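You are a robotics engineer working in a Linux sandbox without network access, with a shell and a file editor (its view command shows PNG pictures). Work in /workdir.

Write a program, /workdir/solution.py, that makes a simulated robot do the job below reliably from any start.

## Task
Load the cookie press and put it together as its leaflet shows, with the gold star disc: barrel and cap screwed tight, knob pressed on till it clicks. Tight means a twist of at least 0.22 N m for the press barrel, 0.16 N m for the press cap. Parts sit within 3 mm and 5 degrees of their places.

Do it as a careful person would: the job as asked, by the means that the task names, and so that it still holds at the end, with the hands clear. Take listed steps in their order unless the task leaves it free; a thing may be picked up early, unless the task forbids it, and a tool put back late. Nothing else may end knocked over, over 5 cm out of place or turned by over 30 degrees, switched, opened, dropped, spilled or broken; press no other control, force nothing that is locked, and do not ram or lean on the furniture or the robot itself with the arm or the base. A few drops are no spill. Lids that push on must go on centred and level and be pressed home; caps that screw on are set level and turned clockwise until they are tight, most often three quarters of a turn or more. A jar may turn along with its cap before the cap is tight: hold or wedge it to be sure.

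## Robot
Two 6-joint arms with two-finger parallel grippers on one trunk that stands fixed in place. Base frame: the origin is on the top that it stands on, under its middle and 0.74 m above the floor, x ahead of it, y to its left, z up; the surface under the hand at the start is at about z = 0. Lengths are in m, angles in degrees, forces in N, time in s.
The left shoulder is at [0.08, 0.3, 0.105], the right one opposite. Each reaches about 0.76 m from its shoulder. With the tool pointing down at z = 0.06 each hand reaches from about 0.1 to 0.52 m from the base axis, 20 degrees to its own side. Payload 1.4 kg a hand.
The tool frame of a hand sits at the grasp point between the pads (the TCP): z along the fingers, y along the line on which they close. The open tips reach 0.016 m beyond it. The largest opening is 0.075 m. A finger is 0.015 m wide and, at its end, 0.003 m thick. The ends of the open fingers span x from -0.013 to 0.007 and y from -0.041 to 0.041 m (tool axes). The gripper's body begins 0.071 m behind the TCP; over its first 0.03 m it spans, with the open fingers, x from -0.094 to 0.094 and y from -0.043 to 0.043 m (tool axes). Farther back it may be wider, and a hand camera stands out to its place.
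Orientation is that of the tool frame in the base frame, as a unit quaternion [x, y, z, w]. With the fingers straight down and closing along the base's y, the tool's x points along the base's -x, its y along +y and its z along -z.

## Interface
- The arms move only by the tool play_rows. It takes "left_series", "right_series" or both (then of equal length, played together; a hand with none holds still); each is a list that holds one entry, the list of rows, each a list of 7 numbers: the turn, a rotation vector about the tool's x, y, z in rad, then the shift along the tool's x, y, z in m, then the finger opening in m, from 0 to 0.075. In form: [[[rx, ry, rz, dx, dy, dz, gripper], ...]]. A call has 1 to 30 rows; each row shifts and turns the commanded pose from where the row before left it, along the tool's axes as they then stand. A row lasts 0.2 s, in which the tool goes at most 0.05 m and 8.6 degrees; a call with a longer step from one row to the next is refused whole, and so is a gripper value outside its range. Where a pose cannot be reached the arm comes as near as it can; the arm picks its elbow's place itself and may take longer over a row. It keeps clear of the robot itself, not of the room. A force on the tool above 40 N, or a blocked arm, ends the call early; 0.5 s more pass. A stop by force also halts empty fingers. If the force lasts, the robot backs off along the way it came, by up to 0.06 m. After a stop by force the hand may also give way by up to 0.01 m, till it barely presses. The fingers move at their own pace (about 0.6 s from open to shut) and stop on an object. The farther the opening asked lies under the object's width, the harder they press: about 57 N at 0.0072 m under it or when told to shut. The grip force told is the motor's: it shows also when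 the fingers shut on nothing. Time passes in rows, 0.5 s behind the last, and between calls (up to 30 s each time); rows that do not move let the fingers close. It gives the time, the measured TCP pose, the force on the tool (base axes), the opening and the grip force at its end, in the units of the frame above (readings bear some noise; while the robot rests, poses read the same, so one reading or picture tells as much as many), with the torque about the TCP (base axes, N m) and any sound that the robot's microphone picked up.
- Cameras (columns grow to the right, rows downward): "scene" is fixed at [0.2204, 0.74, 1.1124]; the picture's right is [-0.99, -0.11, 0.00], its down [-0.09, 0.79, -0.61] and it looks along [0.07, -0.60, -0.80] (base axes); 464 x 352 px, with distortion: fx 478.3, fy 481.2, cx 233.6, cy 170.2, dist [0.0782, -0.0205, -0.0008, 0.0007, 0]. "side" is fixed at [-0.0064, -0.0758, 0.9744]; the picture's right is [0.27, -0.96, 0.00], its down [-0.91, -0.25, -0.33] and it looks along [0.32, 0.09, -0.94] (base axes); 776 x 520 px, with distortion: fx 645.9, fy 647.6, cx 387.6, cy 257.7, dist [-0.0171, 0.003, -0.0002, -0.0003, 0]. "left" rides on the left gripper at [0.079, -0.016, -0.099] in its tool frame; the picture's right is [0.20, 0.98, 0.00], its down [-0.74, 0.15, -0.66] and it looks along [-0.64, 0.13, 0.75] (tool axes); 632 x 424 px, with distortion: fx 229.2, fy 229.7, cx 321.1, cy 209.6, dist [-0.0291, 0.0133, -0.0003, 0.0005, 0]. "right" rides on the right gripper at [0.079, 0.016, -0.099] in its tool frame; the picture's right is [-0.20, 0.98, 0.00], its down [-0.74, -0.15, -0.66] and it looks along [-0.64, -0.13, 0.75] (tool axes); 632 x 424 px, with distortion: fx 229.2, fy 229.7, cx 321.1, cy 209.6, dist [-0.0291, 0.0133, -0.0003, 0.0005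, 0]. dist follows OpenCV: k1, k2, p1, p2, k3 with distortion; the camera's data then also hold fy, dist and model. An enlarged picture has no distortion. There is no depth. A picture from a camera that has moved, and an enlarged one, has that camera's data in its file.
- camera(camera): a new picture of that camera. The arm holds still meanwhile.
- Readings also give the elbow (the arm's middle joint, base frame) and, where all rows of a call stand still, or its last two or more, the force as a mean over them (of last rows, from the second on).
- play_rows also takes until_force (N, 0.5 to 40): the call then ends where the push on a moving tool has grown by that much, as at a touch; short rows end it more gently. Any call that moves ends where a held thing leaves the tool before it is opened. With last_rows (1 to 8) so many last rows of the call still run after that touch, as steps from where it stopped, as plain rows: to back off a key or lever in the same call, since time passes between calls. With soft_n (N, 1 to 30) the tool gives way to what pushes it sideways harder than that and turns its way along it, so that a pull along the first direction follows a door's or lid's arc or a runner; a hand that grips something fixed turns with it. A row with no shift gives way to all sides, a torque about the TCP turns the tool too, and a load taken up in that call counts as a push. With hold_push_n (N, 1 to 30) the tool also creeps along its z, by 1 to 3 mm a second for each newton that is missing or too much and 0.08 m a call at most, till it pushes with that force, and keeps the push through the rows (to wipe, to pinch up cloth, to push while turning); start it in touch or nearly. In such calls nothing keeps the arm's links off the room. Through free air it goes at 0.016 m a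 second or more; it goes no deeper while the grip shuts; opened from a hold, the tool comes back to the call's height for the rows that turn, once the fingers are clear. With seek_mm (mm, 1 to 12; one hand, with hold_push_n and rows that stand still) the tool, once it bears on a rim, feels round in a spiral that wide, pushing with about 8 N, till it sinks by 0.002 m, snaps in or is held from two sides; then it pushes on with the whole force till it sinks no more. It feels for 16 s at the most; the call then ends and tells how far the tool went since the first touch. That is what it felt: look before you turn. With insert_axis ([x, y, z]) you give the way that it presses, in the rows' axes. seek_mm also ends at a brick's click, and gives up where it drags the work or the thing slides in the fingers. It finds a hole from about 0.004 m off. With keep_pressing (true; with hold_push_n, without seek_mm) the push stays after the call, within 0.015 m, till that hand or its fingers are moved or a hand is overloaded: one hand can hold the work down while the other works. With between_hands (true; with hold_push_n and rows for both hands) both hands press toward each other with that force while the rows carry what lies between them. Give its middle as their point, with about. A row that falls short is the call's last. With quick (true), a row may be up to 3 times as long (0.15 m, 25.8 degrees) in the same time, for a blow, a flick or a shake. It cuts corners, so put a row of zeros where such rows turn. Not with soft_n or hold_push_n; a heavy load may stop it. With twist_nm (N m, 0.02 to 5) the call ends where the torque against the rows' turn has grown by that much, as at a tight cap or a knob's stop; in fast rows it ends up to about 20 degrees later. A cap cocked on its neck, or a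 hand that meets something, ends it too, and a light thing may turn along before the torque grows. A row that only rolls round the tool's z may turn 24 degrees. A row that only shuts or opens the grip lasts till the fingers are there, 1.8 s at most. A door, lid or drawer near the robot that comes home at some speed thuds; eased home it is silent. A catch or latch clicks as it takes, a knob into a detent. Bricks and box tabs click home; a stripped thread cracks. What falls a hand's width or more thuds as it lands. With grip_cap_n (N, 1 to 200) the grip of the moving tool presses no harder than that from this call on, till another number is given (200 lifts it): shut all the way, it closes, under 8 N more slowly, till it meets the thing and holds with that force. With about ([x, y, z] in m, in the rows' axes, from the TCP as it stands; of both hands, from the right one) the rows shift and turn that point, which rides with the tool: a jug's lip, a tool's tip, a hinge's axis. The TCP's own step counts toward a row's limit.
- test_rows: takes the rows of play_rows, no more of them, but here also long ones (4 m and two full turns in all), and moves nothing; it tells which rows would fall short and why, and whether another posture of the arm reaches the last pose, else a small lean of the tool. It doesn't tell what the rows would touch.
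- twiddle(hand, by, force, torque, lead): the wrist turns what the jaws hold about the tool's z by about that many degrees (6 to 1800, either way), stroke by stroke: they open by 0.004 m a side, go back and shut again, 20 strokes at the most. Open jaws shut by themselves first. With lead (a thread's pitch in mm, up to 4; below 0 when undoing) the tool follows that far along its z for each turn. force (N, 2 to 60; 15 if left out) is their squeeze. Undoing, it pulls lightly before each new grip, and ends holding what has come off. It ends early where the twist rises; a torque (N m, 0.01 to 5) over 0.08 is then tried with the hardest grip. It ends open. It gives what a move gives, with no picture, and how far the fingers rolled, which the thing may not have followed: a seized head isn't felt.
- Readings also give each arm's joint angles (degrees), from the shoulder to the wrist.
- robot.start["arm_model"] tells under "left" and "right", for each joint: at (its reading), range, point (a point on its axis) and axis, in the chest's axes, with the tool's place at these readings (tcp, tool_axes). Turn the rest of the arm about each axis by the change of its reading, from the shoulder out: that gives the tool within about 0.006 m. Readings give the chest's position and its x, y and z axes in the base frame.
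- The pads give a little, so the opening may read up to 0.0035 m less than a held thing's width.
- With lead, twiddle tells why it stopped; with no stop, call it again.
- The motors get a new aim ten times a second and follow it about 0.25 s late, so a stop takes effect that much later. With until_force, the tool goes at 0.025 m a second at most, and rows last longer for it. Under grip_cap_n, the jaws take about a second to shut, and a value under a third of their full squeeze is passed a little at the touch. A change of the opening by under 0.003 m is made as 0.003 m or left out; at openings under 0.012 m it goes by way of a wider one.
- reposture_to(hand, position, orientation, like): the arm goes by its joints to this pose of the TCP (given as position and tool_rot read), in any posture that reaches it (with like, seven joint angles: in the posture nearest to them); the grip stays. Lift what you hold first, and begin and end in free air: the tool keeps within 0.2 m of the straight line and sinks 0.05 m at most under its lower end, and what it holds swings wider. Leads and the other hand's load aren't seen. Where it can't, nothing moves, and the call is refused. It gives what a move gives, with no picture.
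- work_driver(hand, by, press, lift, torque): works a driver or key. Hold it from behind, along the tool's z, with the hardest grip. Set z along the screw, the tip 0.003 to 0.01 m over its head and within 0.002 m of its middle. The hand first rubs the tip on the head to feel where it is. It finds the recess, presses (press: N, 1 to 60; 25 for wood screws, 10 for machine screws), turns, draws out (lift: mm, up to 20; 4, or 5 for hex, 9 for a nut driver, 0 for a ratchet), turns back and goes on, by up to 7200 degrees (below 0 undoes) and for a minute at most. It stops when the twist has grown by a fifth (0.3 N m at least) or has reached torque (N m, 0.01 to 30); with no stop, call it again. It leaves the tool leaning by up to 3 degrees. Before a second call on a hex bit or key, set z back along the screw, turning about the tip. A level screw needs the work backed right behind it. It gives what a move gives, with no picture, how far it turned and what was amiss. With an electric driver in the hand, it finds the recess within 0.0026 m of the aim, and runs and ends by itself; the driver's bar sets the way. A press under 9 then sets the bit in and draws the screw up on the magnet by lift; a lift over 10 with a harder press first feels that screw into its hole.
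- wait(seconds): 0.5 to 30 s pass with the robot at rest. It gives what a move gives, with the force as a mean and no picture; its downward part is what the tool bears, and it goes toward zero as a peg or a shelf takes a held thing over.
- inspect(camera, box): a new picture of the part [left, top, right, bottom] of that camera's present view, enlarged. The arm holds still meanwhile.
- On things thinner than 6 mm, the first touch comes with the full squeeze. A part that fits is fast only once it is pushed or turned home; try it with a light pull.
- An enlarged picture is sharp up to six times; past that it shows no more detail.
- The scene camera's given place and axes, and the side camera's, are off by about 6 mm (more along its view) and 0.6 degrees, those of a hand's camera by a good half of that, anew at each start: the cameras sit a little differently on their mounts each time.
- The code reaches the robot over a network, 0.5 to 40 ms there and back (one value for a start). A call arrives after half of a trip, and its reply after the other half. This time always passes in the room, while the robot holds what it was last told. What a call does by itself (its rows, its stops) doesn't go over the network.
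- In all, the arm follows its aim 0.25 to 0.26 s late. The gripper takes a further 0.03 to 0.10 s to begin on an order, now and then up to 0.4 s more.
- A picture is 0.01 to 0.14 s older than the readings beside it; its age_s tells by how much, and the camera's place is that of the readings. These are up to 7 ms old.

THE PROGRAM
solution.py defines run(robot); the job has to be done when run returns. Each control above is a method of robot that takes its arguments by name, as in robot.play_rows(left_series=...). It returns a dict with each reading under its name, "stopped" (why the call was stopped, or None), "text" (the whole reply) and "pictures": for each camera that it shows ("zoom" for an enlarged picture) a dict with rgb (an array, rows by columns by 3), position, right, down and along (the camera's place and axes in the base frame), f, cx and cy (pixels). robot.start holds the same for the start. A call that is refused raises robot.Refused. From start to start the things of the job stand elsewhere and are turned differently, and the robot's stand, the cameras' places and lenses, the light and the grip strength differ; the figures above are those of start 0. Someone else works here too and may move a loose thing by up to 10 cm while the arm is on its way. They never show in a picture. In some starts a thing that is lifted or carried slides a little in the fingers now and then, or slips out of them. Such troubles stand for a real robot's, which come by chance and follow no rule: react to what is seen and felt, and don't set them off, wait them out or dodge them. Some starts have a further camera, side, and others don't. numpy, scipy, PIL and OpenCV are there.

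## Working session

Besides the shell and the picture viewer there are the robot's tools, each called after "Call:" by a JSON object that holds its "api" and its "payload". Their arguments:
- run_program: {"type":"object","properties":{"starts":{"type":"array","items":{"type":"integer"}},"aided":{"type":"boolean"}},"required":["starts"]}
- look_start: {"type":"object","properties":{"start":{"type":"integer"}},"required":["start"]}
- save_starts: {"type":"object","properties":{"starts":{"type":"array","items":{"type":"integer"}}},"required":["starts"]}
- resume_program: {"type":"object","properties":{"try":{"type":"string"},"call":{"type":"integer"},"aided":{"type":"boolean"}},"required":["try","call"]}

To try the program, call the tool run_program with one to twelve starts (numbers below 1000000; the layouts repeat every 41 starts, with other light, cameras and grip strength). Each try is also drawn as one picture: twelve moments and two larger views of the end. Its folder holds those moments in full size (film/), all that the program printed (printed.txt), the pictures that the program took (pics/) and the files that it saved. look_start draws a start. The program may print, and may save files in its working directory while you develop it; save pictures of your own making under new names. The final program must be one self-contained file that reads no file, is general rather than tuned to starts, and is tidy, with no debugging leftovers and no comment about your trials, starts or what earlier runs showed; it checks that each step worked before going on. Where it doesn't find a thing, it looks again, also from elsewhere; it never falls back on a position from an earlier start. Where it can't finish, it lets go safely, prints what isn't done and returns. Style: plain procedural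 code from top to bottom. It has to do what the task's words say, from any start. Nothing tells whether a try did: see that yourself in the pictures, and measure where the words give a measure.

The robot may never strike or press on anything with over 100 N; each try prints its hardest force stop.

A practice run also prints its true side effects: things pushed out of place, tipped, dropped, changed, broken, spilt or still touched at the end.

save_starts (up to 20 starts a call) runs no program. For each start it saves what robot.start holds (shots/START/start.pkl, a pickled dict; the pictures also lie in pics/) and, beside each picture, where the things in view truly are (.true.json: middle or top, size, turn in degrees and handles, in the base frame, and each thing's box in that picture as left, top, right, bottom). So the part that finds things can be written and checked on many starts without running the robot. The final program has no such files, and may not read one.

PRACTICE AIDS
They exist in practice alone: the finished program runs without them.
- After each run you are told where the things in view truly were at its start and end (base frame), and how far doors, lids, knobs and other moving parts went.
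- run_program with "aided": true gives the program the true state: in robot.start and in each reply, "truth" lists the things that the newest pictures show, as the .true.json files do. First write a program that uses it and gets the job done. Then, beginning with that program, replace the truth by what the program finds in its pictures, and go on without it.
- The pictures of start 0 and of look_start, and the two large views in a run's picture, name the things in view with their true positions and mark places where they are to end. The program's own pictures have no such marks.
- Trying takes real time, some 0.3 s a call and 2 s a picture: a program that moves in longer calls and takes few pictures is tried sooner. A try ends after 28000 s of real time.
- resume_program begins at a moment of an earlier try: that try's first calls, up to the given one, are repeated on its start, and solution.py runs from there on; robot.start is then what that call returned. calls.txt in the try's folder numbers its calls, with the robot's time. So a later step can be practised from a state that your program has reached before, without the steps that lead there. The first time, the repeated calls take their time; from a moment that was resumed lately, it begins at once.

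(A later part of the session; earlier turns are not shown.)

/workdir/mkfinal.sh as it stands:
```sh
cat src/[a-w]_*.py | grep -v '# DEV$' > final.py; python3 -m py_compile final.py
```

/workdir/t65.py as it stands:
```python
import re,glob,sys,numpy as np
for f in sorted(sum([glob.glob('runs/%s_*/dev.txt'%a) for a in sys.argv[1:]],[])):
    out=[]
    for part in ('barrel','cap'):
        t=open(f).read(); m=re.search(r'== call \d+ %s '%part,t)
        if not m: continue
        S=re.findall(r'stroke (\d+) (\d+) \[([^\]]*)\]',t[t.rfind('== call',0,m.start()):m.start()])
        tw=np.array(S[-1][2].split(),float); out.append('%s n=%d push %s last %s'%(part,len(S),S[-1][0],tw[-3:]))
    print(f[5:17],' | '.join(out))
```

View /workdir/my/m.png

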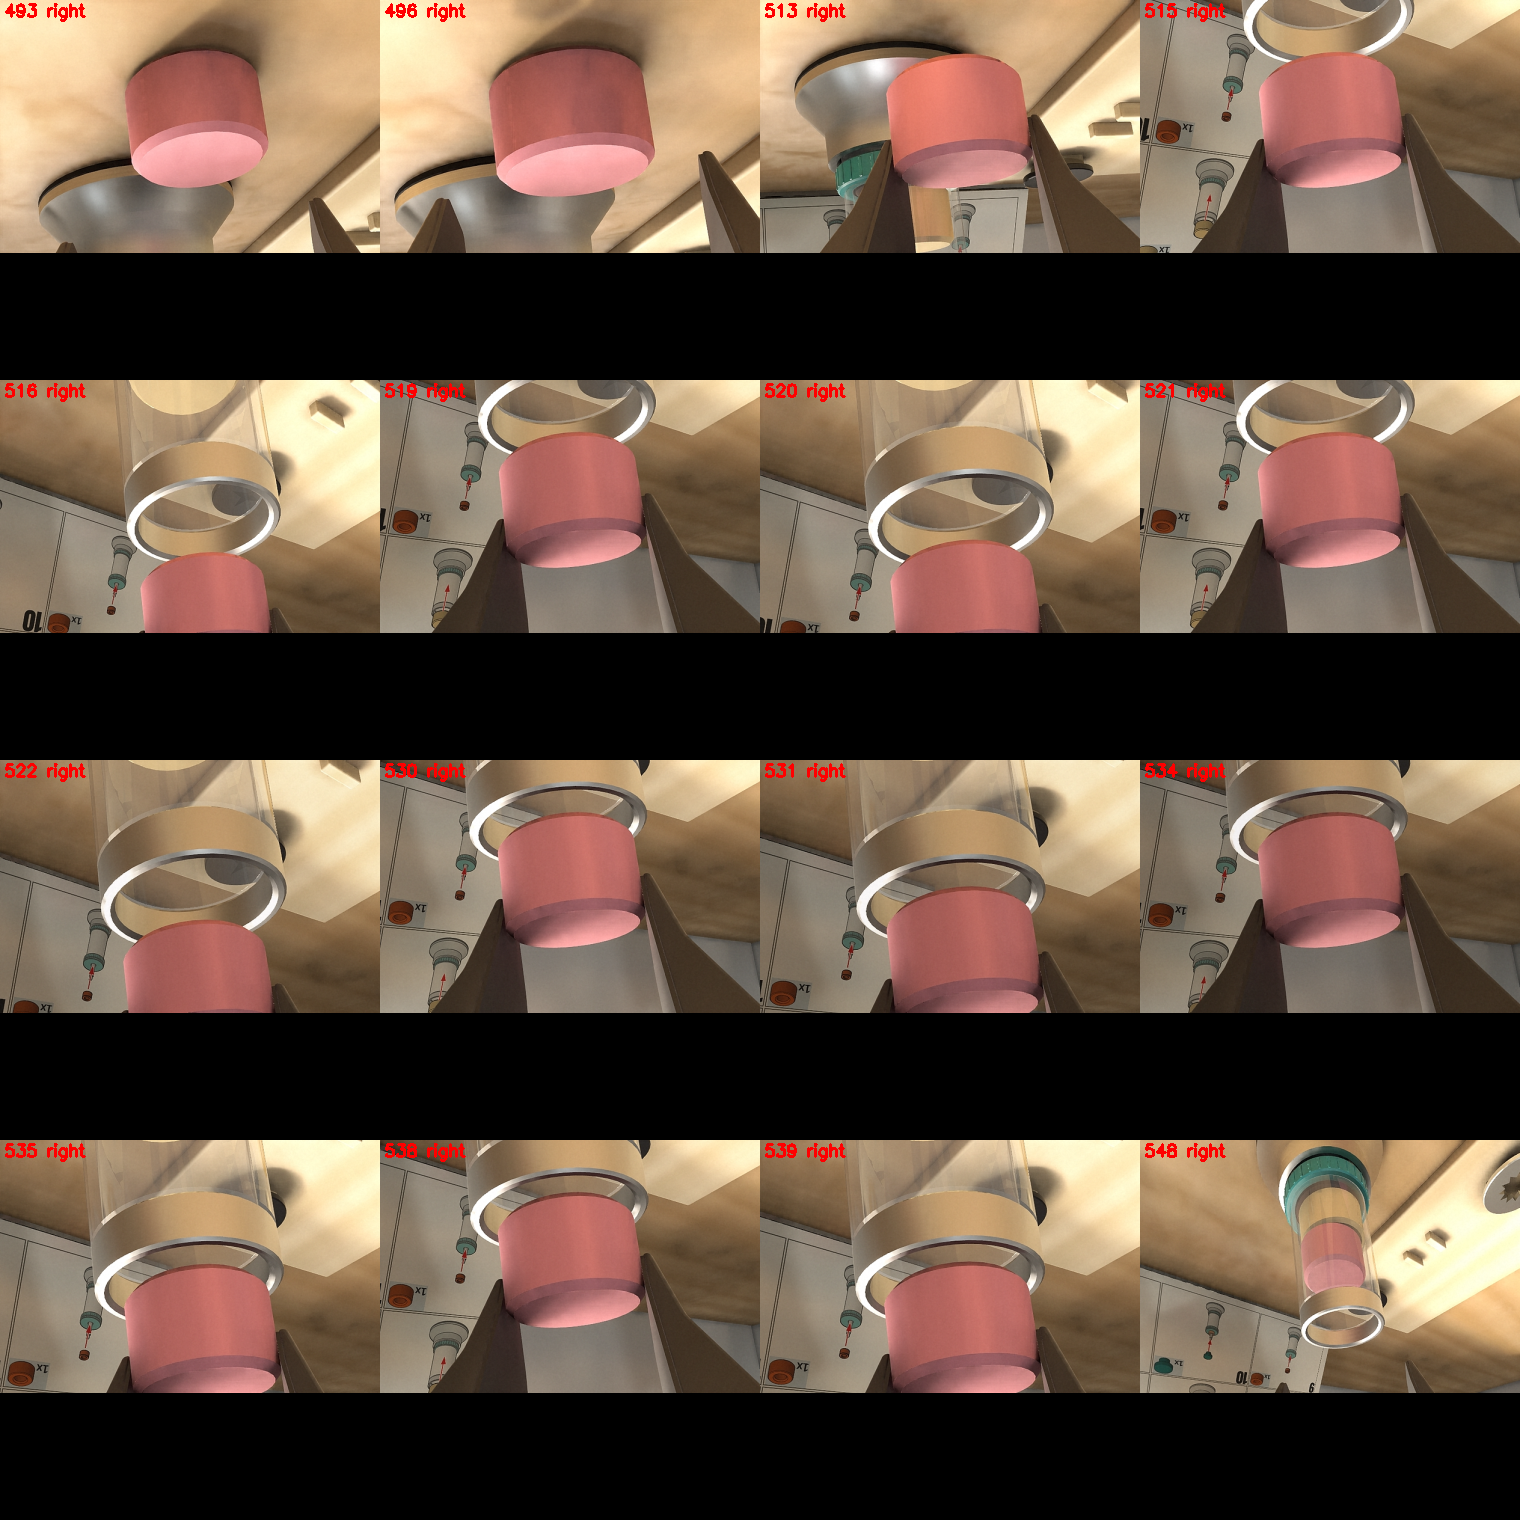

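```bash
cd /workdir; sh mkfinal.sh; cp final.py solution.py; awk 'length>110' solution.py; python3 lint.py | head -3; grep -n "DEV\|LOG\|CALLS\|pickle\|open(" solution.py; wc -l solution.py; md5sum solution.py; cp final.py final_097.py; rm -rf src_097; cp -r src src_097; df -h /workdir | tail -1; free -m
```

```text
unused top: {'run'}
--- 
+++ 
2108 solution.py
6d5eb24be9eefdcf629ec3bbfadc7a31  solution.py
/dev/vda        252G  3.9G   78G   5% /
               total        used        free      shared  buff/cache   available
Mem:            3984         373        2886          13         969        3611
Swap:              0           0           0
```

Call:
{"api": "run_program", "payload": {"starts": [141,142,143,144,145,146,147,148,149,150]}}

```text
start 141: the program ran to its end; ended at 906 s after 836 calls; force stops 0; side effects: none; picture: runs/097_start141/film.png
truly, at the start (base frame, m): cookie press foot middle [0.356, 0.022, 0.017], turned 59.0 degrees; gold star disc middle [0.336, 0.17, 0.02], turned -93.0 degrees; brown dough round middle [0.213, 0.118, 0.018], turned 174.0 degrees; cream dough round middle [0.34, 0.25, 0.022], turned -93.0 degrees; pink dough round middle [0.352, -0.074, 0.012], turned 15.0 degrees; press plunger middle [0.458, -0.247, 0.052], turned -72.0 degrees; orange stop collar middle [0.318, -0.222, 0.017], turned 8.0 degrees; press barrel middle [0.241, 0.051, 0.026], turned -84.0 degrees; press cap middle [0.348, -0.146, 0.018], turned -86.0 degrees; plunger knob middle [0.413, -0.115, 0.025], turned 94.0 degrees; dough board middle [0.338, 0.21, 0.009], turned -93.0 degrees; black cross disc middle [0.418, 0.166, 0.02], turned -93.0 degrees; press parts board middle [0.355, -0.181, 0.005], turned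 -86.0 degrees; silver sun disc middle [0.254, 0.174, 0.02], turned -93.0 degrees; cookie press leaflet middle [0.621, 0.033, 0.133], turned -89.0 degrees
truly, at the end (base frame, m): cookie press foot middle [0.367, 0.041, 0.017], turned 2.0 degrees; gold star disc middle [0.367, 0.04, 0.022], turned 178.0 degrees; brown dough round middle [0.368, 0.041, 0.036], turned -159.0 degrees; cream dough round middle [0.367, 0.042, 0.06], turned -140.0 degrees; pink dough round middle [0.367, 0.043, 0.084], turned -42.0 degrees; press plunger middle [0.367, 0.041, 0.137], turned -51.0 degrees; orange stop collar middle [0.366, 0.041, 0.142], turned -65.0 degrees; press barrel middle [0.367, 0.041, 0.076], turned 172.0 degrees; press cap middle [0.367, 0.041, 0.127], turned 56.0 degrees; plunger knob middle [0.367, 0.041, 0.183], turned 156.0 degrees; dough board middle [0.338, 0.21, 0.009], turned -93.0 degrees; silver sun disc middle [0.254, 0.174, 0.02], turned -93.0 degrees; press parts board middle [0.355, -0.181, 0.005], turned -86.0 degrees; black cross disc middle [0.418, 0.166, 0.02], turned -93.0 degrees; yellow t-shirt middle [0.147, -0.794, 0.026], its own corners (two of the hem, then the upper outer ends) [[0.033, -0.815, 0.002], [0.114, -0.815, 0.001], [0.165, -0.737, 0.004], [0.151, -0.799, 0.027]], the middle of its top edge [0.058, -0.759, 0.004], 23% lying open
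the cookie press is loaded and put together

start 142: the program ran to its end; ended at 977 s after 869 calls; force stops 0; side effects: none; picture: runs/097_start142/film.png
truly, at the start (base frame, m): cookie press foot middle [0.258, -0.111, 0.017], turned -164.0 degrees; gold star disc middle [0.323, 0.03, 0.02], turned -87.0 degrees; brown dough round middle [0.24, 0.146, 0.022], turned -173.0 degrees; cream dough round middle [0.318, 0.109, 0.022], turned -87.0 degrees; pink dough round middle [0.408, 0.181, 0.012], turned -171.0 degrees; press plunger middle [0.361, -0.436, 0.042], turned -23.0 degrees; orange stop collar middle [0.3, -0.38, 0.017], turned -90.0 degrees; press barrel middle [0.425, -0.209, 0.03], turned 61.0 degrees; press cap middle [0.342, -0.3, 0.018], turned 3.0 degrees; plunger knob middle [0.174, -0.223, 0.016], turned 132.0 degrees; press parts board middle [0.305, -0.33, 0.005], turned -90.0 degrees; cookie press leaflet middle [0.577, -0.13, 0.133], turned -90.0 degrees; dough board middle [0.32, 0.07, 0.009], turned -87.0 degrees; black cross disc middle [0.404, 0.035, 0.02], turned -87.0 degrees; silver sun disc middle [0.241, 0.025, 0.02], turned -87.0 degrees
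truly, at the end (base frame, m): cookie press foot middle [0.265, -0.105, 0.017], turned 155.0 degrees; gold star disc middle [0.265, -0.104, 0.022], turned -153.0 degrees; brown dough round middle [0.265, -0.104, 0.036], turned 154.0 degrees; cream dough round middle [0.265, -0.105, 0.06], turned -122.0 degrees; pink dough round middle [0.266, -0.105, 0.084], turned 179.0 degrees; press plunger middle [0.265, -0.105, 0.137], turned 46.0 degrees; orange stop collar middle [0.265, -0.105, 0.142], turned 0.0 degrees; press barrel middle [0.265, -0.105, 0.076], turned -28.0 degrees; press cap middle [0.265, -0.105, 0.127], turned -148.0 degrees; plunger knob middle [0.265, -0.105, 0.183], turned 100.0 degrees; press parts board middle [0.305, -0.33, 0.005], turned -90.0 degrees; dough board middle [0.32, 0.07, 0.009], turned -87.0 degrees; cookie press leaflet middle [0.577, -0.13, 0.133], turned -90.0 degrees; silver sun disc middle [0.241, 0.025, 0.02], turned -87.0 degrees; black cross disc middle [0.404, 0.035, 0.02], turned -87.0 degrees
the cookie press is loaded and put together

start 143: the program ran to its end; ended at 890 s after 825 calls; force stops 0; side effects: none; picture: runs/097_start143/film.png
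truly, at the start (base frame, m): cookie press foot middle [0.31, -0.094, 0.017], turned 7.0 degrees; gold star disc middle [0.359, 0.077, 0.02], turned -93.0 degrees; brown dough round middle [0.17, 0.145, 0.012], turned -92.0 degrees; cream dough round middle [0.363, 0.157, 0.022], turned -93.0 degrees; pink dough round middle [0.391, 0.256, 0.012], turned -78.0 degrees; press plunger middle [0.482, -0.384, 0.042], turned -112.0 degrees; orange stop collar middle [0.328, -0.314, 0.017], turned 77.0 degrees; press barrel middle [0.427, -0.183, 0.032], turned 75.0 degrees; press cap middle [0.337, -0.247, 0.018], turned -89.0 degrees; plunger knob middle [0.233, -0.232, 0.025], turned -44.0 degrees; press parts board middle [0.342, -0.281, 0.005], turned -89.0 degrees; dough board middle [0.361, 0.117, 0.009], turned -93.0 degrees; black cross disc middle [0.441, 0.073, 0.02], turned -93.0 degrees; silver sun disc middle [0.277, 0.081, 0.02], turned -93.0 degrees; cookie press leaflet middle [0.61, -0.056, 0.133], turned -90.0 degrees
truly, at the end (base frame, m): cookie press foot middle [0.306, -0.088, 0.017], turned -70.0 degrees; gold star disc middle [0.306, -0.087, 0.022], turned 170.0 degrees; brown dough round middle [0.306, -0.089, 0.036], turned -142.0 degrees; cream dough round middle [0.306, -0.087, 0.06], turned -124.0 degrees; pink dough round middle [0.306, -0.088, 0.084], turned -143.0 degrees; press plunger middle [0.305, -0.088, 0.137], turned -67.0 degrees; orange stop collar middle [0.306, -0.088, 0.142], turned 115.0 degrees; press barrel middle [0.306, -0.088, 0.076], turned -5.0 degrees; press cap middle [0.306, -0.088, 0.127], turned 158.0 degrees; plunger knob middle [0.305, -0.088, 0.183], turned -43.0 degrees; press parts board middle [0.342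, -0.281, 0.005], turned -89.0 degrees; dough board middle [0.361, 0.117, 0.009], turned -93.0 degrees; silver sun disc middle [0.277, 0.081, 0.02], turned -93.0 degrees; black cross disc middle [0.441, 0.073, 0.02], turned -93.0 degrees
the cookie press is loaded and put together

start 144: the program ran to its end; ended at 890 s after 818 calls; force stops 0; side effects: none; picture: runs/097_start144/film.png
truly, at the start (base frame, m): cookie press foot middle [0.337, 0.057, 0.017], turned 104.0 degrees; gold star disc middle [0.355, 0.18, 0.02], turned -90.0 degrees; brown dough round middle [0.282, 0.315, 0.019], turned 139.0 degrees; cream dough round middle [0.355, 0.26, 0.022], turned -90.0 degrees; pink dough round middle [0.468, 0.274, 0.022], turned 115.0 degrees; press plunger middle [0.211, -0.073, 0.045], turned -29.0 degrees; orange stop collar middle [0.341, -0.227, 0.017], turned 3.0 degrees; press barrel middle [0.337, -0.035, 0.026], turned 55.0 degrees; press cap middle [0.319, -0.155, 0.018], turned 83.0 degrees; plunger knob middle [0.311, -0.299, 0.015], turned 120.0 degrees; dough board middle [0.355, 0.22, 0.009], turned -90.0 degrees; black cross disc middle [0.437, 0.18, 0.02], turned -90.0 degrees; press parts board middle [0.332, -0.186, 0.005], turned -91.0 degrees; silver sun disc middle [0.273, 0.18, 0.02], turned -90.0 degrees; cookie press leaflet middle [0.616, -0.023, 0.133], turned -92.0 degrees
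truly, at the end (base frame, m): cookie press foot middle [0.341, 0.07, 0.017], turned 72.0 degrees; gold star disc middle [0.341, 0.07, 0.022], turned -131.0 degrees; brown dough round middle [0.341, 0.07, 0.036], turned -1.0 degrees; cream dough round middle [0.342, 0.07, 0.06], turned -152.0 degrees; pink dough round middle [0.341, 0.07, 0.084], turned 69.0 degrees; press plunger middle [0.341, 0.069, 0.137], turned -54.0 degrees; orange stop collar middle [0.341, 0.07, 0.142], turned 8.0 degrees; press barrel middle [0.341, 0.07, 0.076], turned -138.0 degrees; press cap middle [0.341, 0.07, 0.127], turned -80.0 degrees; plunger knob middle [0.341, 0.069, 0.183], turned 141.0 degrees; dough board middle [0.355, 0.22, 0.009], turned -90.0 degrees; silver sun disc middle [0.273, 0.18, 0.02], turned -90.0 degrees; press parts board middle [0.332, -0.186, 0.005], turned -91.0 degrees; black cross disc middle [0.437, 0.18, 0.02], turned -90.0 degrees; yellow t-shirt middle [0.147, -0.794, 0.026], its own corners (two of the hem, then the upper outer ends) [[0.033, -0.815, 0.002], [0.114, -0.815, 0.001], [0.165, -0.737, 0.004], [0.151, -0.799, 0.027]], the middle of its top edge [0.058, -0.759, 0.004], 23% lying open
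the cookie press is loaded and put together

start 145: the program ran to its end; ended at 1006 s after 908 calls; force stops 0; side effects: none; picture: runs/097_start145/film.png
truly, at the start (base frame, m): cookie press foot middle [0.315, -0.059, 0.017], turned 109.0 degrees; gold star disc middle [0.367, 0.079, 0.02], turned -89.0 degrees; brown dough round middle [0.455, 0.222, 0.017], turned 108.0 degrees; cream dough round middle [0.389, 0.166, 0.022], turned -16.0 degrees; pink dough round middle [0.261, 0.229, 0.012], turned 14.0 degrees; press plunger middle [0.493, -0.356, 0.052], turned 115.0 degrees; orange stop collar middle [0.34, -0.317, 0.017], turned -5.0 degrees; press barrel middle [0.274, -0.317, 0.034], turned 86.0 degrees; press cap middle [0.379, -0.252, 0.018], turned -91.0 degrees; plunger knob middle [0.287, -0.23, 0.025], turned 133.0 degrees; press parts board middle [0.383, -0.287, 0.005], turned -91.0 degrees; dough board middle [0.366, 0.119, 0.009], turned -89.0 degrees; black cross disc middle [0.449, 0.08, 0.02], turned -89.0 degrees; silver sun disc middle [0.285, 0.078, 0.02], turned -89.0 degrees; cookie press leaflet middle [0.624, -0.078, 0.133], turned -89.0 degrees
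truly, at the end (base frame, m): cookie press foot middle [0.308, -0.036, 0.017], turned 29.0 degrees; gold star disc middle [0.309, -0.034, 0.022], turned 176.0 degrees; brown dough round middle [0.309, -0.035, 0.036], turned -53.0 degrees; cream dough round middle [0.308, -0.034, 0.06], turned -112.0 degrees; pink dough round middle [0.309, -0.035, 0.084], turned -49.0 degrees; press plunger middle [0.308, -0.035, 0.137], turned 115.0 degrees; orange stop collar middle [0.308, -0.035, 0.142], turned 55.0 degrees; press barrel middle [0.308, -0.036, 0.076], turned 153.0 degrees; press cap middle [0.308, -0.036, 0.127], turned 74.0 degrees; plunger knob middle [0.308, -0.035, 0.183], turned 132.0 degrees; press parts board middle [0.383, -0.287, 0.005], turned -91.0 degrees; dough board middle [0.366, 0.119, 0.009], turned -89.0 degrees; silver sun disc middle [0.285, 0.078, 0.02], turned -89.0 degrees; black cross disc middle [0.449, 0.08, 0.02], turned -89.0 degrees
the cookie press is loaded and put together

start 146: the program ran to its end; ended at 933 s after 865 calls; force stops 0; side effects: none; picture: runs/097_start146/film.png
truly, at the start (base frame, m): cookie press foot middle [0.265, -0.173, 0.017], turned -145.0 degrees; gold star disc middle [0.255, -0.02, 0.02], turned -90.0 degrees; brown dough round middle [0.12, 0.093, 0.019], turned 157.0 degrees; cream dough round middle [0.209, 0.063, 0.022], turned -173.0 degrees; pink dough round middle [0.391, 0.097, 0.018], turned -107.0 degrees; press plunger middle [0.381, -0.502, 0.042], turned -78.0 degrees; orange stop collar middle [0.26, -0.415, 0.017], turned 92.0 degrees; press barrel middle [0.164, -0.453, 0.034], turned 3.0 degrees; press cap middle [0.25, -0.345, 0.018], turned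 -90.0 degrees; plunger knob middle [0.159, -0.347, 0.025], turned 12.0 degrees; press parts board middle [0.255, -0.38, 0.005], turned -90.0 degrees; dough board middle [0.255, 0.02, 0.009], turned -90.0 degrees; black cross disc middle [0.337, -0.02, 0.02], turned -90.0 degrees; silver sun disc middle [0.173, -0.02, 0.02], turned -90.0 degrees; yellow t-shirt middle [0.047, -0.994, 0.026], its own corners (two of the hem, then the upper outer ends) [[-0.067, -1.015, 0.002], [0.014, -1.015, 0.001], [0.065, -0.937, 0.004], [0.051, -0.999, 0.027]], the middle of its top edge [-0.042, -0.959, 0.004], 23% lying open
truly, at the end (base frame, m): cookie press foot middle [0.266, -0.163, 0.017], turned 145.0 degrees; gold star disc middle [0.267, -0.164, 0.022], turned 159.0 degrees; brown dough round middle [0.266, -0.163, 0.036], turned 41.0 degrees; cream dough round middle [0.267, -0.163, 0.06], turned 148.0 degrees; pink dough round middle [0.266, -0.163, 0.084], turned -169.0 degrees; press plunger middle [0.267, -0.164, 0.137], turned -9.0 degrees; orange stop collar middle [0.267, -0.164, 0.142], turned -171.0 degrees; press barrel middle [0.266, -0.163, 0.076], turned 10.0 degrees; press cap middle [0.266, -0.163, 0.127], turned 176.0 degrees; plunger knob middle [0.267, -0.164, 0.183], turned 117.0 degrees; press parts board middle [0.255, -0.38, 0.005], turned -90.0 degrees; cookie press leaflet middle [0.502, -0.195, 0.133], turned -91.0 degrees; black cross disc middle [0.337, -0.02, 0.02], turned -90.0 degrees; silver sun disc middle [0.173, -0.02, 0.02], turned -90.0 degrees; dough board middle [0.255, 0.02, 0.009], turned -90.0 degrees
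the cookie press is loaded and put together

start 147: the program ran to its end; ended at 1001 s after 918 calls; force stops 0; side effects: none; picture: runs/097_start147/film.png
truly, at the start (base frame, m): cookie press foot middle [0.382, 0.004, 0.017], turned 110.0 degrees; gold star disc middle [0.355, 0.13, 0.02], turned -90.0 degrees; brown dough round middle [0.31, -0.118, 0.012], turned 41.0 degrees; cream dough round middle [0.355, 0.21, 0.022], turned -90.0 degrees; pink dough round middle [0.464, 0.28, 0.012], turned -139.0 degrees; press plunger middle [0.468, -0.298, 0.052], turned 104.0 degrees; orange stop collar middle [0.35, -0.28, 0.017], turned -90.0 degrees; press barrel middle [0.463, -0.205, 0.035], turned 101.0 degrees; press cap middle [0.35, -0.195, 0.018], turned -90.0 degrees; plunger knob middle [0.387, -0.095, 0.015], turned 179.0 degrees; press parts board middle [0.355, -0.23, 0.005], turned -90.0 degrees; dough board middle [0.355, 0.17, 0.009], turned -90.0 degrees; black cross disc middle [0.437, 0.13, 0.02], turned -90.0 degrees; silver sun disc middle [0.273, 0.13, 0.02], turned -90.0 degrees; cookie press leaflet middle [0.627, -0.03, 0.133], turned -90.0 degrees
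truly, at the end (base frame, m): cookie press foot middle [0.392, 0.015, 0.017], turned 70.0 degrees; gold star disc middle [0.392, 0.015, 0.022], turned -145.0 degrees; brown dough round middle [0.392, 0.014, 0.036], turned 60.0 degrees; cream dough round middle [0.392, 0.015, 0.06], turned -123.0 degrees; pink dough round middle [0.392, 0.015, 0.084], turned 178.0 degrees; press plunger middle [0.392, 0.014, 0.137], turned 157.0 degrees; orange stop collar middle [0.392, 0.015, 0.142], turned -83.0 degrees; press barrel middle [0.392, 0.015, 0.076], turned -150.0 degrees; press cap middle [0.392, 0.015, 0.127], turned 101.0 degrees; plunger knob middle [0.392, 0.014, 0.183], turned -150.0 degrees; press parts board middle [0.355, -0.23, 0.005], turned -90.0 degrees; dough board middle [0.355, 0.17, 0.009], turned -90.0 degrees; silver sun disc middle [0.273, 0.13, 0.02], turned -90.0 degrees; black cross disc middle [0.437, 0.13, 0.02], turned -90.0 degrees
the cookie press is loaded and put together

start 148: the program ran to its end; ended at 983 s after 894 calls; force stops 0; side effects: none; picture: runs/097_start148/film.png
truly, at the start (base frame, m): cookie press foot middle [0.394, -0.061, 0.017], turned -75.0 degrees; gold star disc middle [0.355, 0.08, 0.02], turned -90.0 degrees; brown dough round middle [0.235, 0.22, 0.017], turned 41.0 degrees; cream dough round middle [0.355, 0.16, 0.022], turned -90.0 degrees; pink dough round middle [0.492, 0.212, 0.017], turned 7.0 degrees; press plunger middle [0.511, -0.378, 0.042], turned 68.0 degrees; orange stop collar middle [0.309, -0.313, 0.017], turned 151.0 degrees; press barrel middle [0.417, -0.344, 0.035], turned -89.0 degrees; press cap middle [0.312, -0.231, 0.018], turned -145.0 degrees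; plunger knob middle [0.279, -0.047, 0.015], turned 178.0 degrees; press parts board middle [0.355, -0.28, 0.005], turned -90.0 degrees; dough board middle [0.355, 0.12, 0.009], turned -90.0 degrees; black cross disc middle [0.437, 0.08, 0.02], turned -90.0 degrees; silver sun disc middle [0.273, 0.08, 0.02], turned -90.0 degrees; cookie press leaflet middle [0.621, -0.09, 0.133], turned -92.0 degrees
truly, at the end (base frame, m): cookie press foot middle [0.394, -0.049, 0.017], turned -118.0 degrees; gold star disc middle [0.393, -0.049, 0.022], turned -149.0 degrees; brown dough round middle [0.394, -0.05, 0.036], turned -79.0 degrees; cream dough round middle [0.394, -0.049, 0.06], turned -126.0 degrees; pink dough round middle [0.394, -0.049, 0.084], turned -73.0 degrees; press plunger middle [0.394, -0.05, 0.137], turned 110.0 degrees; orange stop collar middle [0.394, -0.049, 0.142], turned -121.0 degrees; press barrel middle [0.394, -0.049, 0.076], turned -51.0 degrees; press cap middle [0.394, -0.049, 0.127], turned 9.0 degrees; plunger knob middle [0.394, -0.05, 0.183], turned -156.0 degrees; press parts board middle [0.355, -0.28, 0.005], turned -90.0 degrees; dough board middle [0.355, 0.12, 0.009], turned -90.0 degrees; silver sun disc middle [0.273, 0.08, 0.02], turned -90.0 degrees; black cross disc middle [0.437, 0.08, 0.02], turned -90.0 degrees
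the cookie press is loaded and put together

start 149: the program ran to its end; ended at 869 s after 807 calls; force stops 0; side effects: none; picture: runs/097_start149/film.png
truly, at the start (base frame, m): cookie press foot middle [0.322, -0.005, 0.017], turned -59.0 degrees; gold star disc middle [0.355, 0.18, 0.02], turned -90.0 degrees; brown dough round middle [0.327, 0.103, 0.012], turned 34.0 degrees; cream dough round middle [0.387, 0.241, 0.022], turned 168.0 degrees; pink dough round middle [0.429, 0.314, 0.019], turned -175.0 degrees; press plunger middle [0.18, -0.082, 0.042], turned 95.0 degrees; orange stop collar middle [0.35, -0.23, 0.017], turned -90.0 degrees; press barrel middle [0.415, -0.23, 0.036], turned -45.0 degrees; press cap middle [0.35, -0.145, 0.018], turned -90.0 degrees; plunger knob middle [0.252, -0.231, 0.025], turned -87.0 degrees; dough board middle [0.355, 0.22, 0.009], turned -90.0 degrees; black cross disc middle [0.437, 0.18, 0.02], turned -90.0 degrees; press parts board middle [0.355, -0.18, 0.005], turned -90.0 degrees; silver sun disc middle [0.273, 0.18, 0.02], turned -90.0 degrees; cookie press leaflet middle [0.62, 0.065, 0.133], turned -90.0 degrees
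truly, at the end (base frame, m): cookie press foot middle [0.303, -0.003, 0.017], turned -101.0 degrees; gold star disc middle [0.304, -0.004, 0.022], turned -149.0 degrees; brown dough round middle [0.303, -0.003, 0.036], turned 49.0 degrees; cream dough round middle [0.304, -0.004, 0.06], turned 105.0 degrees; pink dough round middle [0.304, -0.003, 0.084], turned 57.0 degrees; press plunger middle [0.303, -0.003, 0.137], turned 105.0 degrees; orange stop collar middle [0.304, -0.003, 0.142], turned -75.0 degrees; press barrel middle [0.303, -0.003, 0.076], turned 10.0 degrees; press cap middle [0.303, -0.003, 0.127], turned 112.0 degrees; plunger knob middle [0.303, -0.003, 0.183], turned -78.0 degrees; dough board middle [0.355, 0.22, 0.009], turned -90.0 degrees; silver sun disc middle [0.273, 0.18, 0.02], turned -90.0 degrees; press parts board middle [0.355, -0.18, 0.005], turned -90.0 degrees; black cross disc middle [0.437, 0.18, 0.02], turned -90.0 degrees; yellow t-shirt middle [0.147, -0.794, 0.026], its own corners (two of the hem, then the upper outer ends) [[0.033, -0.815, 0.002], [0.114, -0.815, 0.001], [0.165, -0.737, 0.004], [0.151, -0.799, 0.027]], the middle of its top edge [0.058, -0.759, 0.004], 23% lying open
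the cookie press is loaded and put together

start 150: the program ran to its end; ended at 925 s after 851 calls; force stops 0; side effects: none; picture: runs/097_start150/film.png
truly, at the start (base frame, m): cookie press foot middle [0.342, -0.05, 0.017], turned -55.0 degrees; gold star disc middle [0.292, 0.121, 0.02], turned -91.0 degrees; brown dough round middle [0.233, 0.262, 0.017], turned 171.0 degrees; cream dough round middle [0.331, 0.205, 0.022], turned 27.0 degrees; pink dough round middle [0.304, 0.288, 0.012], turned -84.0 degrees; press plunger middle [0.454, -0.296, 0.042], turned -106.0 degrees; orange stop collar middle [0.3, -0.28, 0.017], turned -90.0 degrees; press barrel middle [0.215, -0.097, 0.029], turned 96.0 degrees; press cap middle [0.349, -0.194, 0.018], turned -135.0 degrees; plunger knob middle [0.207, -0.339, 0.015], turned 43.0 degrees; press parts board middle [0.305, -0.23, 0.005], turned -90.0 degrees; black cross disc middle [0.374, 0.12, 0.02], turned -91.0 degrees; dough board middle [0.293, 0.161, 0.009], turned -91.0 degrees; silver sun disc middle [0.21, 0.122, 0.02], turned -91.0 degrees; cookie press leaflet middle [0.559, -0.006, 0.133], turned -87.0 degrees
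truly, at the end (base frame, m): cookie press foot middle [0.344, -0.042, 0.017], turned -93.0 degrees; gold star disc middle [0.343, -0.041, 0.022], turned -153.0 degrees; brown dough round middle [0.343, -0.042, 0.036], turned 38.0 degrees; cream dough round middle [0.344, -0.043, 0.06], turned 6.0 degrees; pink dough round middle [0.344, -0.041, 0.084], turned -99.0 degrees; press plunger middle [0.343, -0.042, 0.137], turned -76.0 degrees; orange stop collar middle [0.343, -0.042, 0.142], turned -16.0 degrees; press barrel middle [0.344, -0.042, 0.076], turned -152.0 degrees; press cap middle [0.344, -0.042, 0.127], turned 37.0 degrees; plunger knob middle [0.343, -0.042, 0.183], turned -169.0 degrees; press parts board middle [0.305, -0.23, 0.005], turned -90.0 degrees; dough board middle [0.293, 0.161, 0.009], turned -91.0 degrees; silver sun disc middle [0.21, 0.122, 0.02], turned -91.0 degrees; black cross disc middle [0.374, 0.12, 0.02], turned -91.0 degrees
the cookie press is loaded and put together
```

View /workdir/runs/097_start145/film.png

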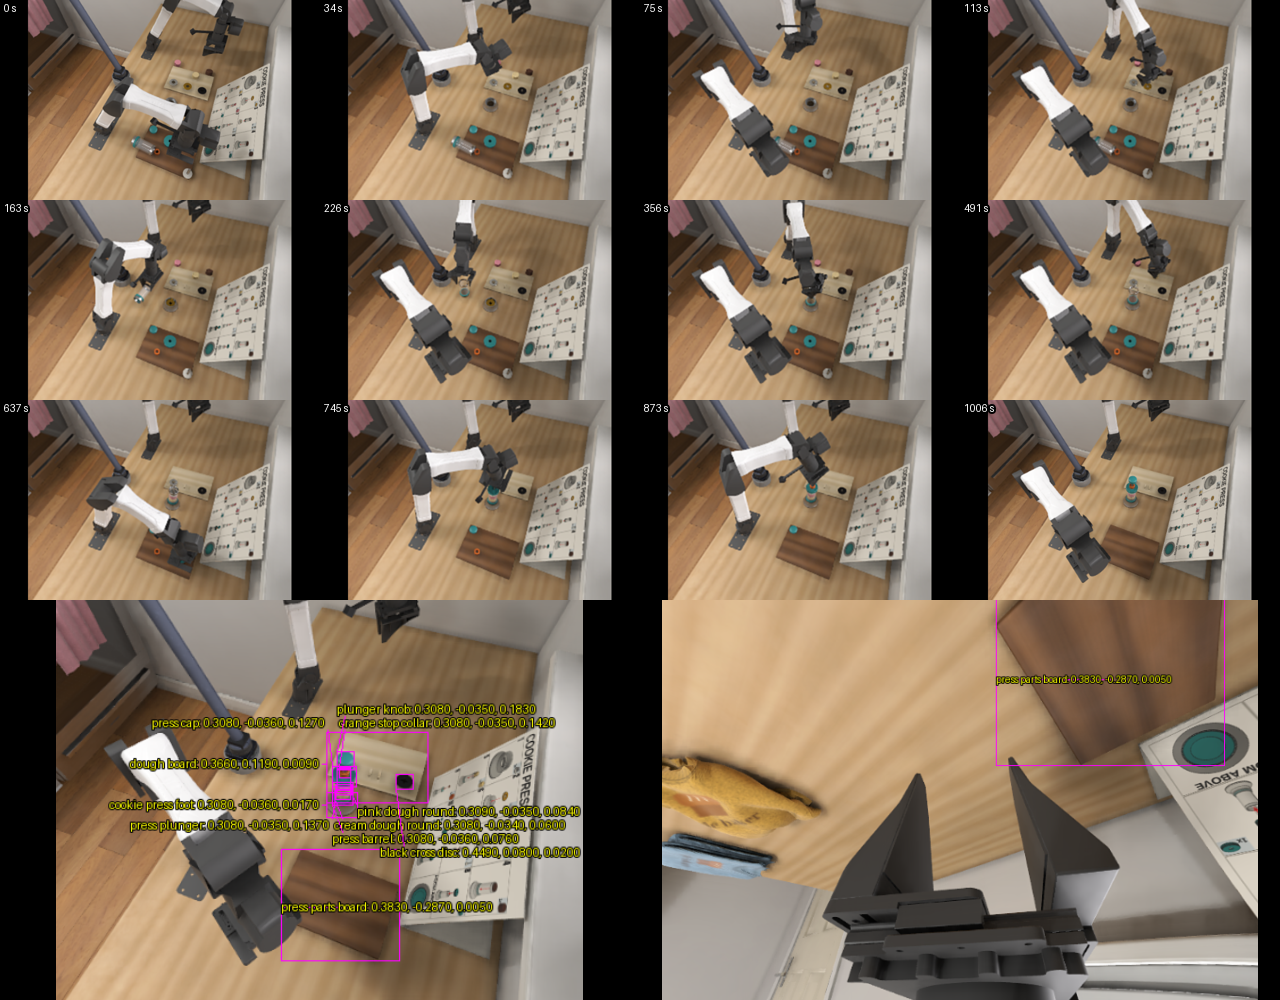

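```bash
cd /workdir; md5sum solution.py runs/097_start14[19]/solution.py; cat runs/097_start*/printed.txt | sort | uniq -c; grep -n -i "truth\|start [0-9]\|trial\|debug\|imwrite\|\.pkl" solution.py; grep -n "print(" solution.py; python3 t65.py 096 2>&1 | tail -14
```

```text
6d5eb24be9eefdcf629ec3bbfadc7a31  solution.py
6d5eb24be9eefdcf629ec3bbfadc7a31  runs/097_start141/solution.py
6d5eb24be9eefdcf629ec3bbfadc7a31  runs/097_start149/solution.py
     10 the cookie press is loaded and put together
35:        print("trouble:", trouble)
1996:        print("the knob clicked, but is not seen at its height")
2108:    print("not done: " + ", ".join(to_do) if to_do else "the cookie press is loaded and put together")
096_start131 barrel n=6 push 26 last [0.4  0.41] | cap n=5 push 18 last [0.24 0.36 0.5 ]
096_start135 barrel n=5 push 22 last [0.45 0.52 0.37] | cap n=5 push 18 last [0.29 0.44 0.37]
096_start209 barrel n=6 push 22 last [0.29 0.41 0.48] | cap n=5 push 18 last [0.24 0.33 0.35]
096_start219 barrel n=6 push 26 last [0.56] | cap n=6 push 22 last [0.35 0.52]
096_start221 barrel n=5 push 22 last [0.47 0.51 0.43] | cap n=5 push 18 last [0.27 0.32 0.35]
096_start235 barrel n=6 push 26 last [0.7] | cap n=5 push 18 last [0.25 0.45 0.44]
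096_start240 barrel n=5 push 22 last [0.39 0.41 0.43] | cap n=5 push 18 last [0.2  0.31 0.36]
096_start245 barrel n=7 push 26 last [0.52] | cap n=5 push 18 last [0.35 0.32 0.36]
096_start266 barrel n=5 push 22 last [0.3  0.46 0.41] | cap n=5 push 18 last [0.28 0.32 0.36]
096_start297 barrel n=5 push 22 last [0.29 0.36 0.53] | cap n=5 push 18 last [0.11 0.36 0.41]
```

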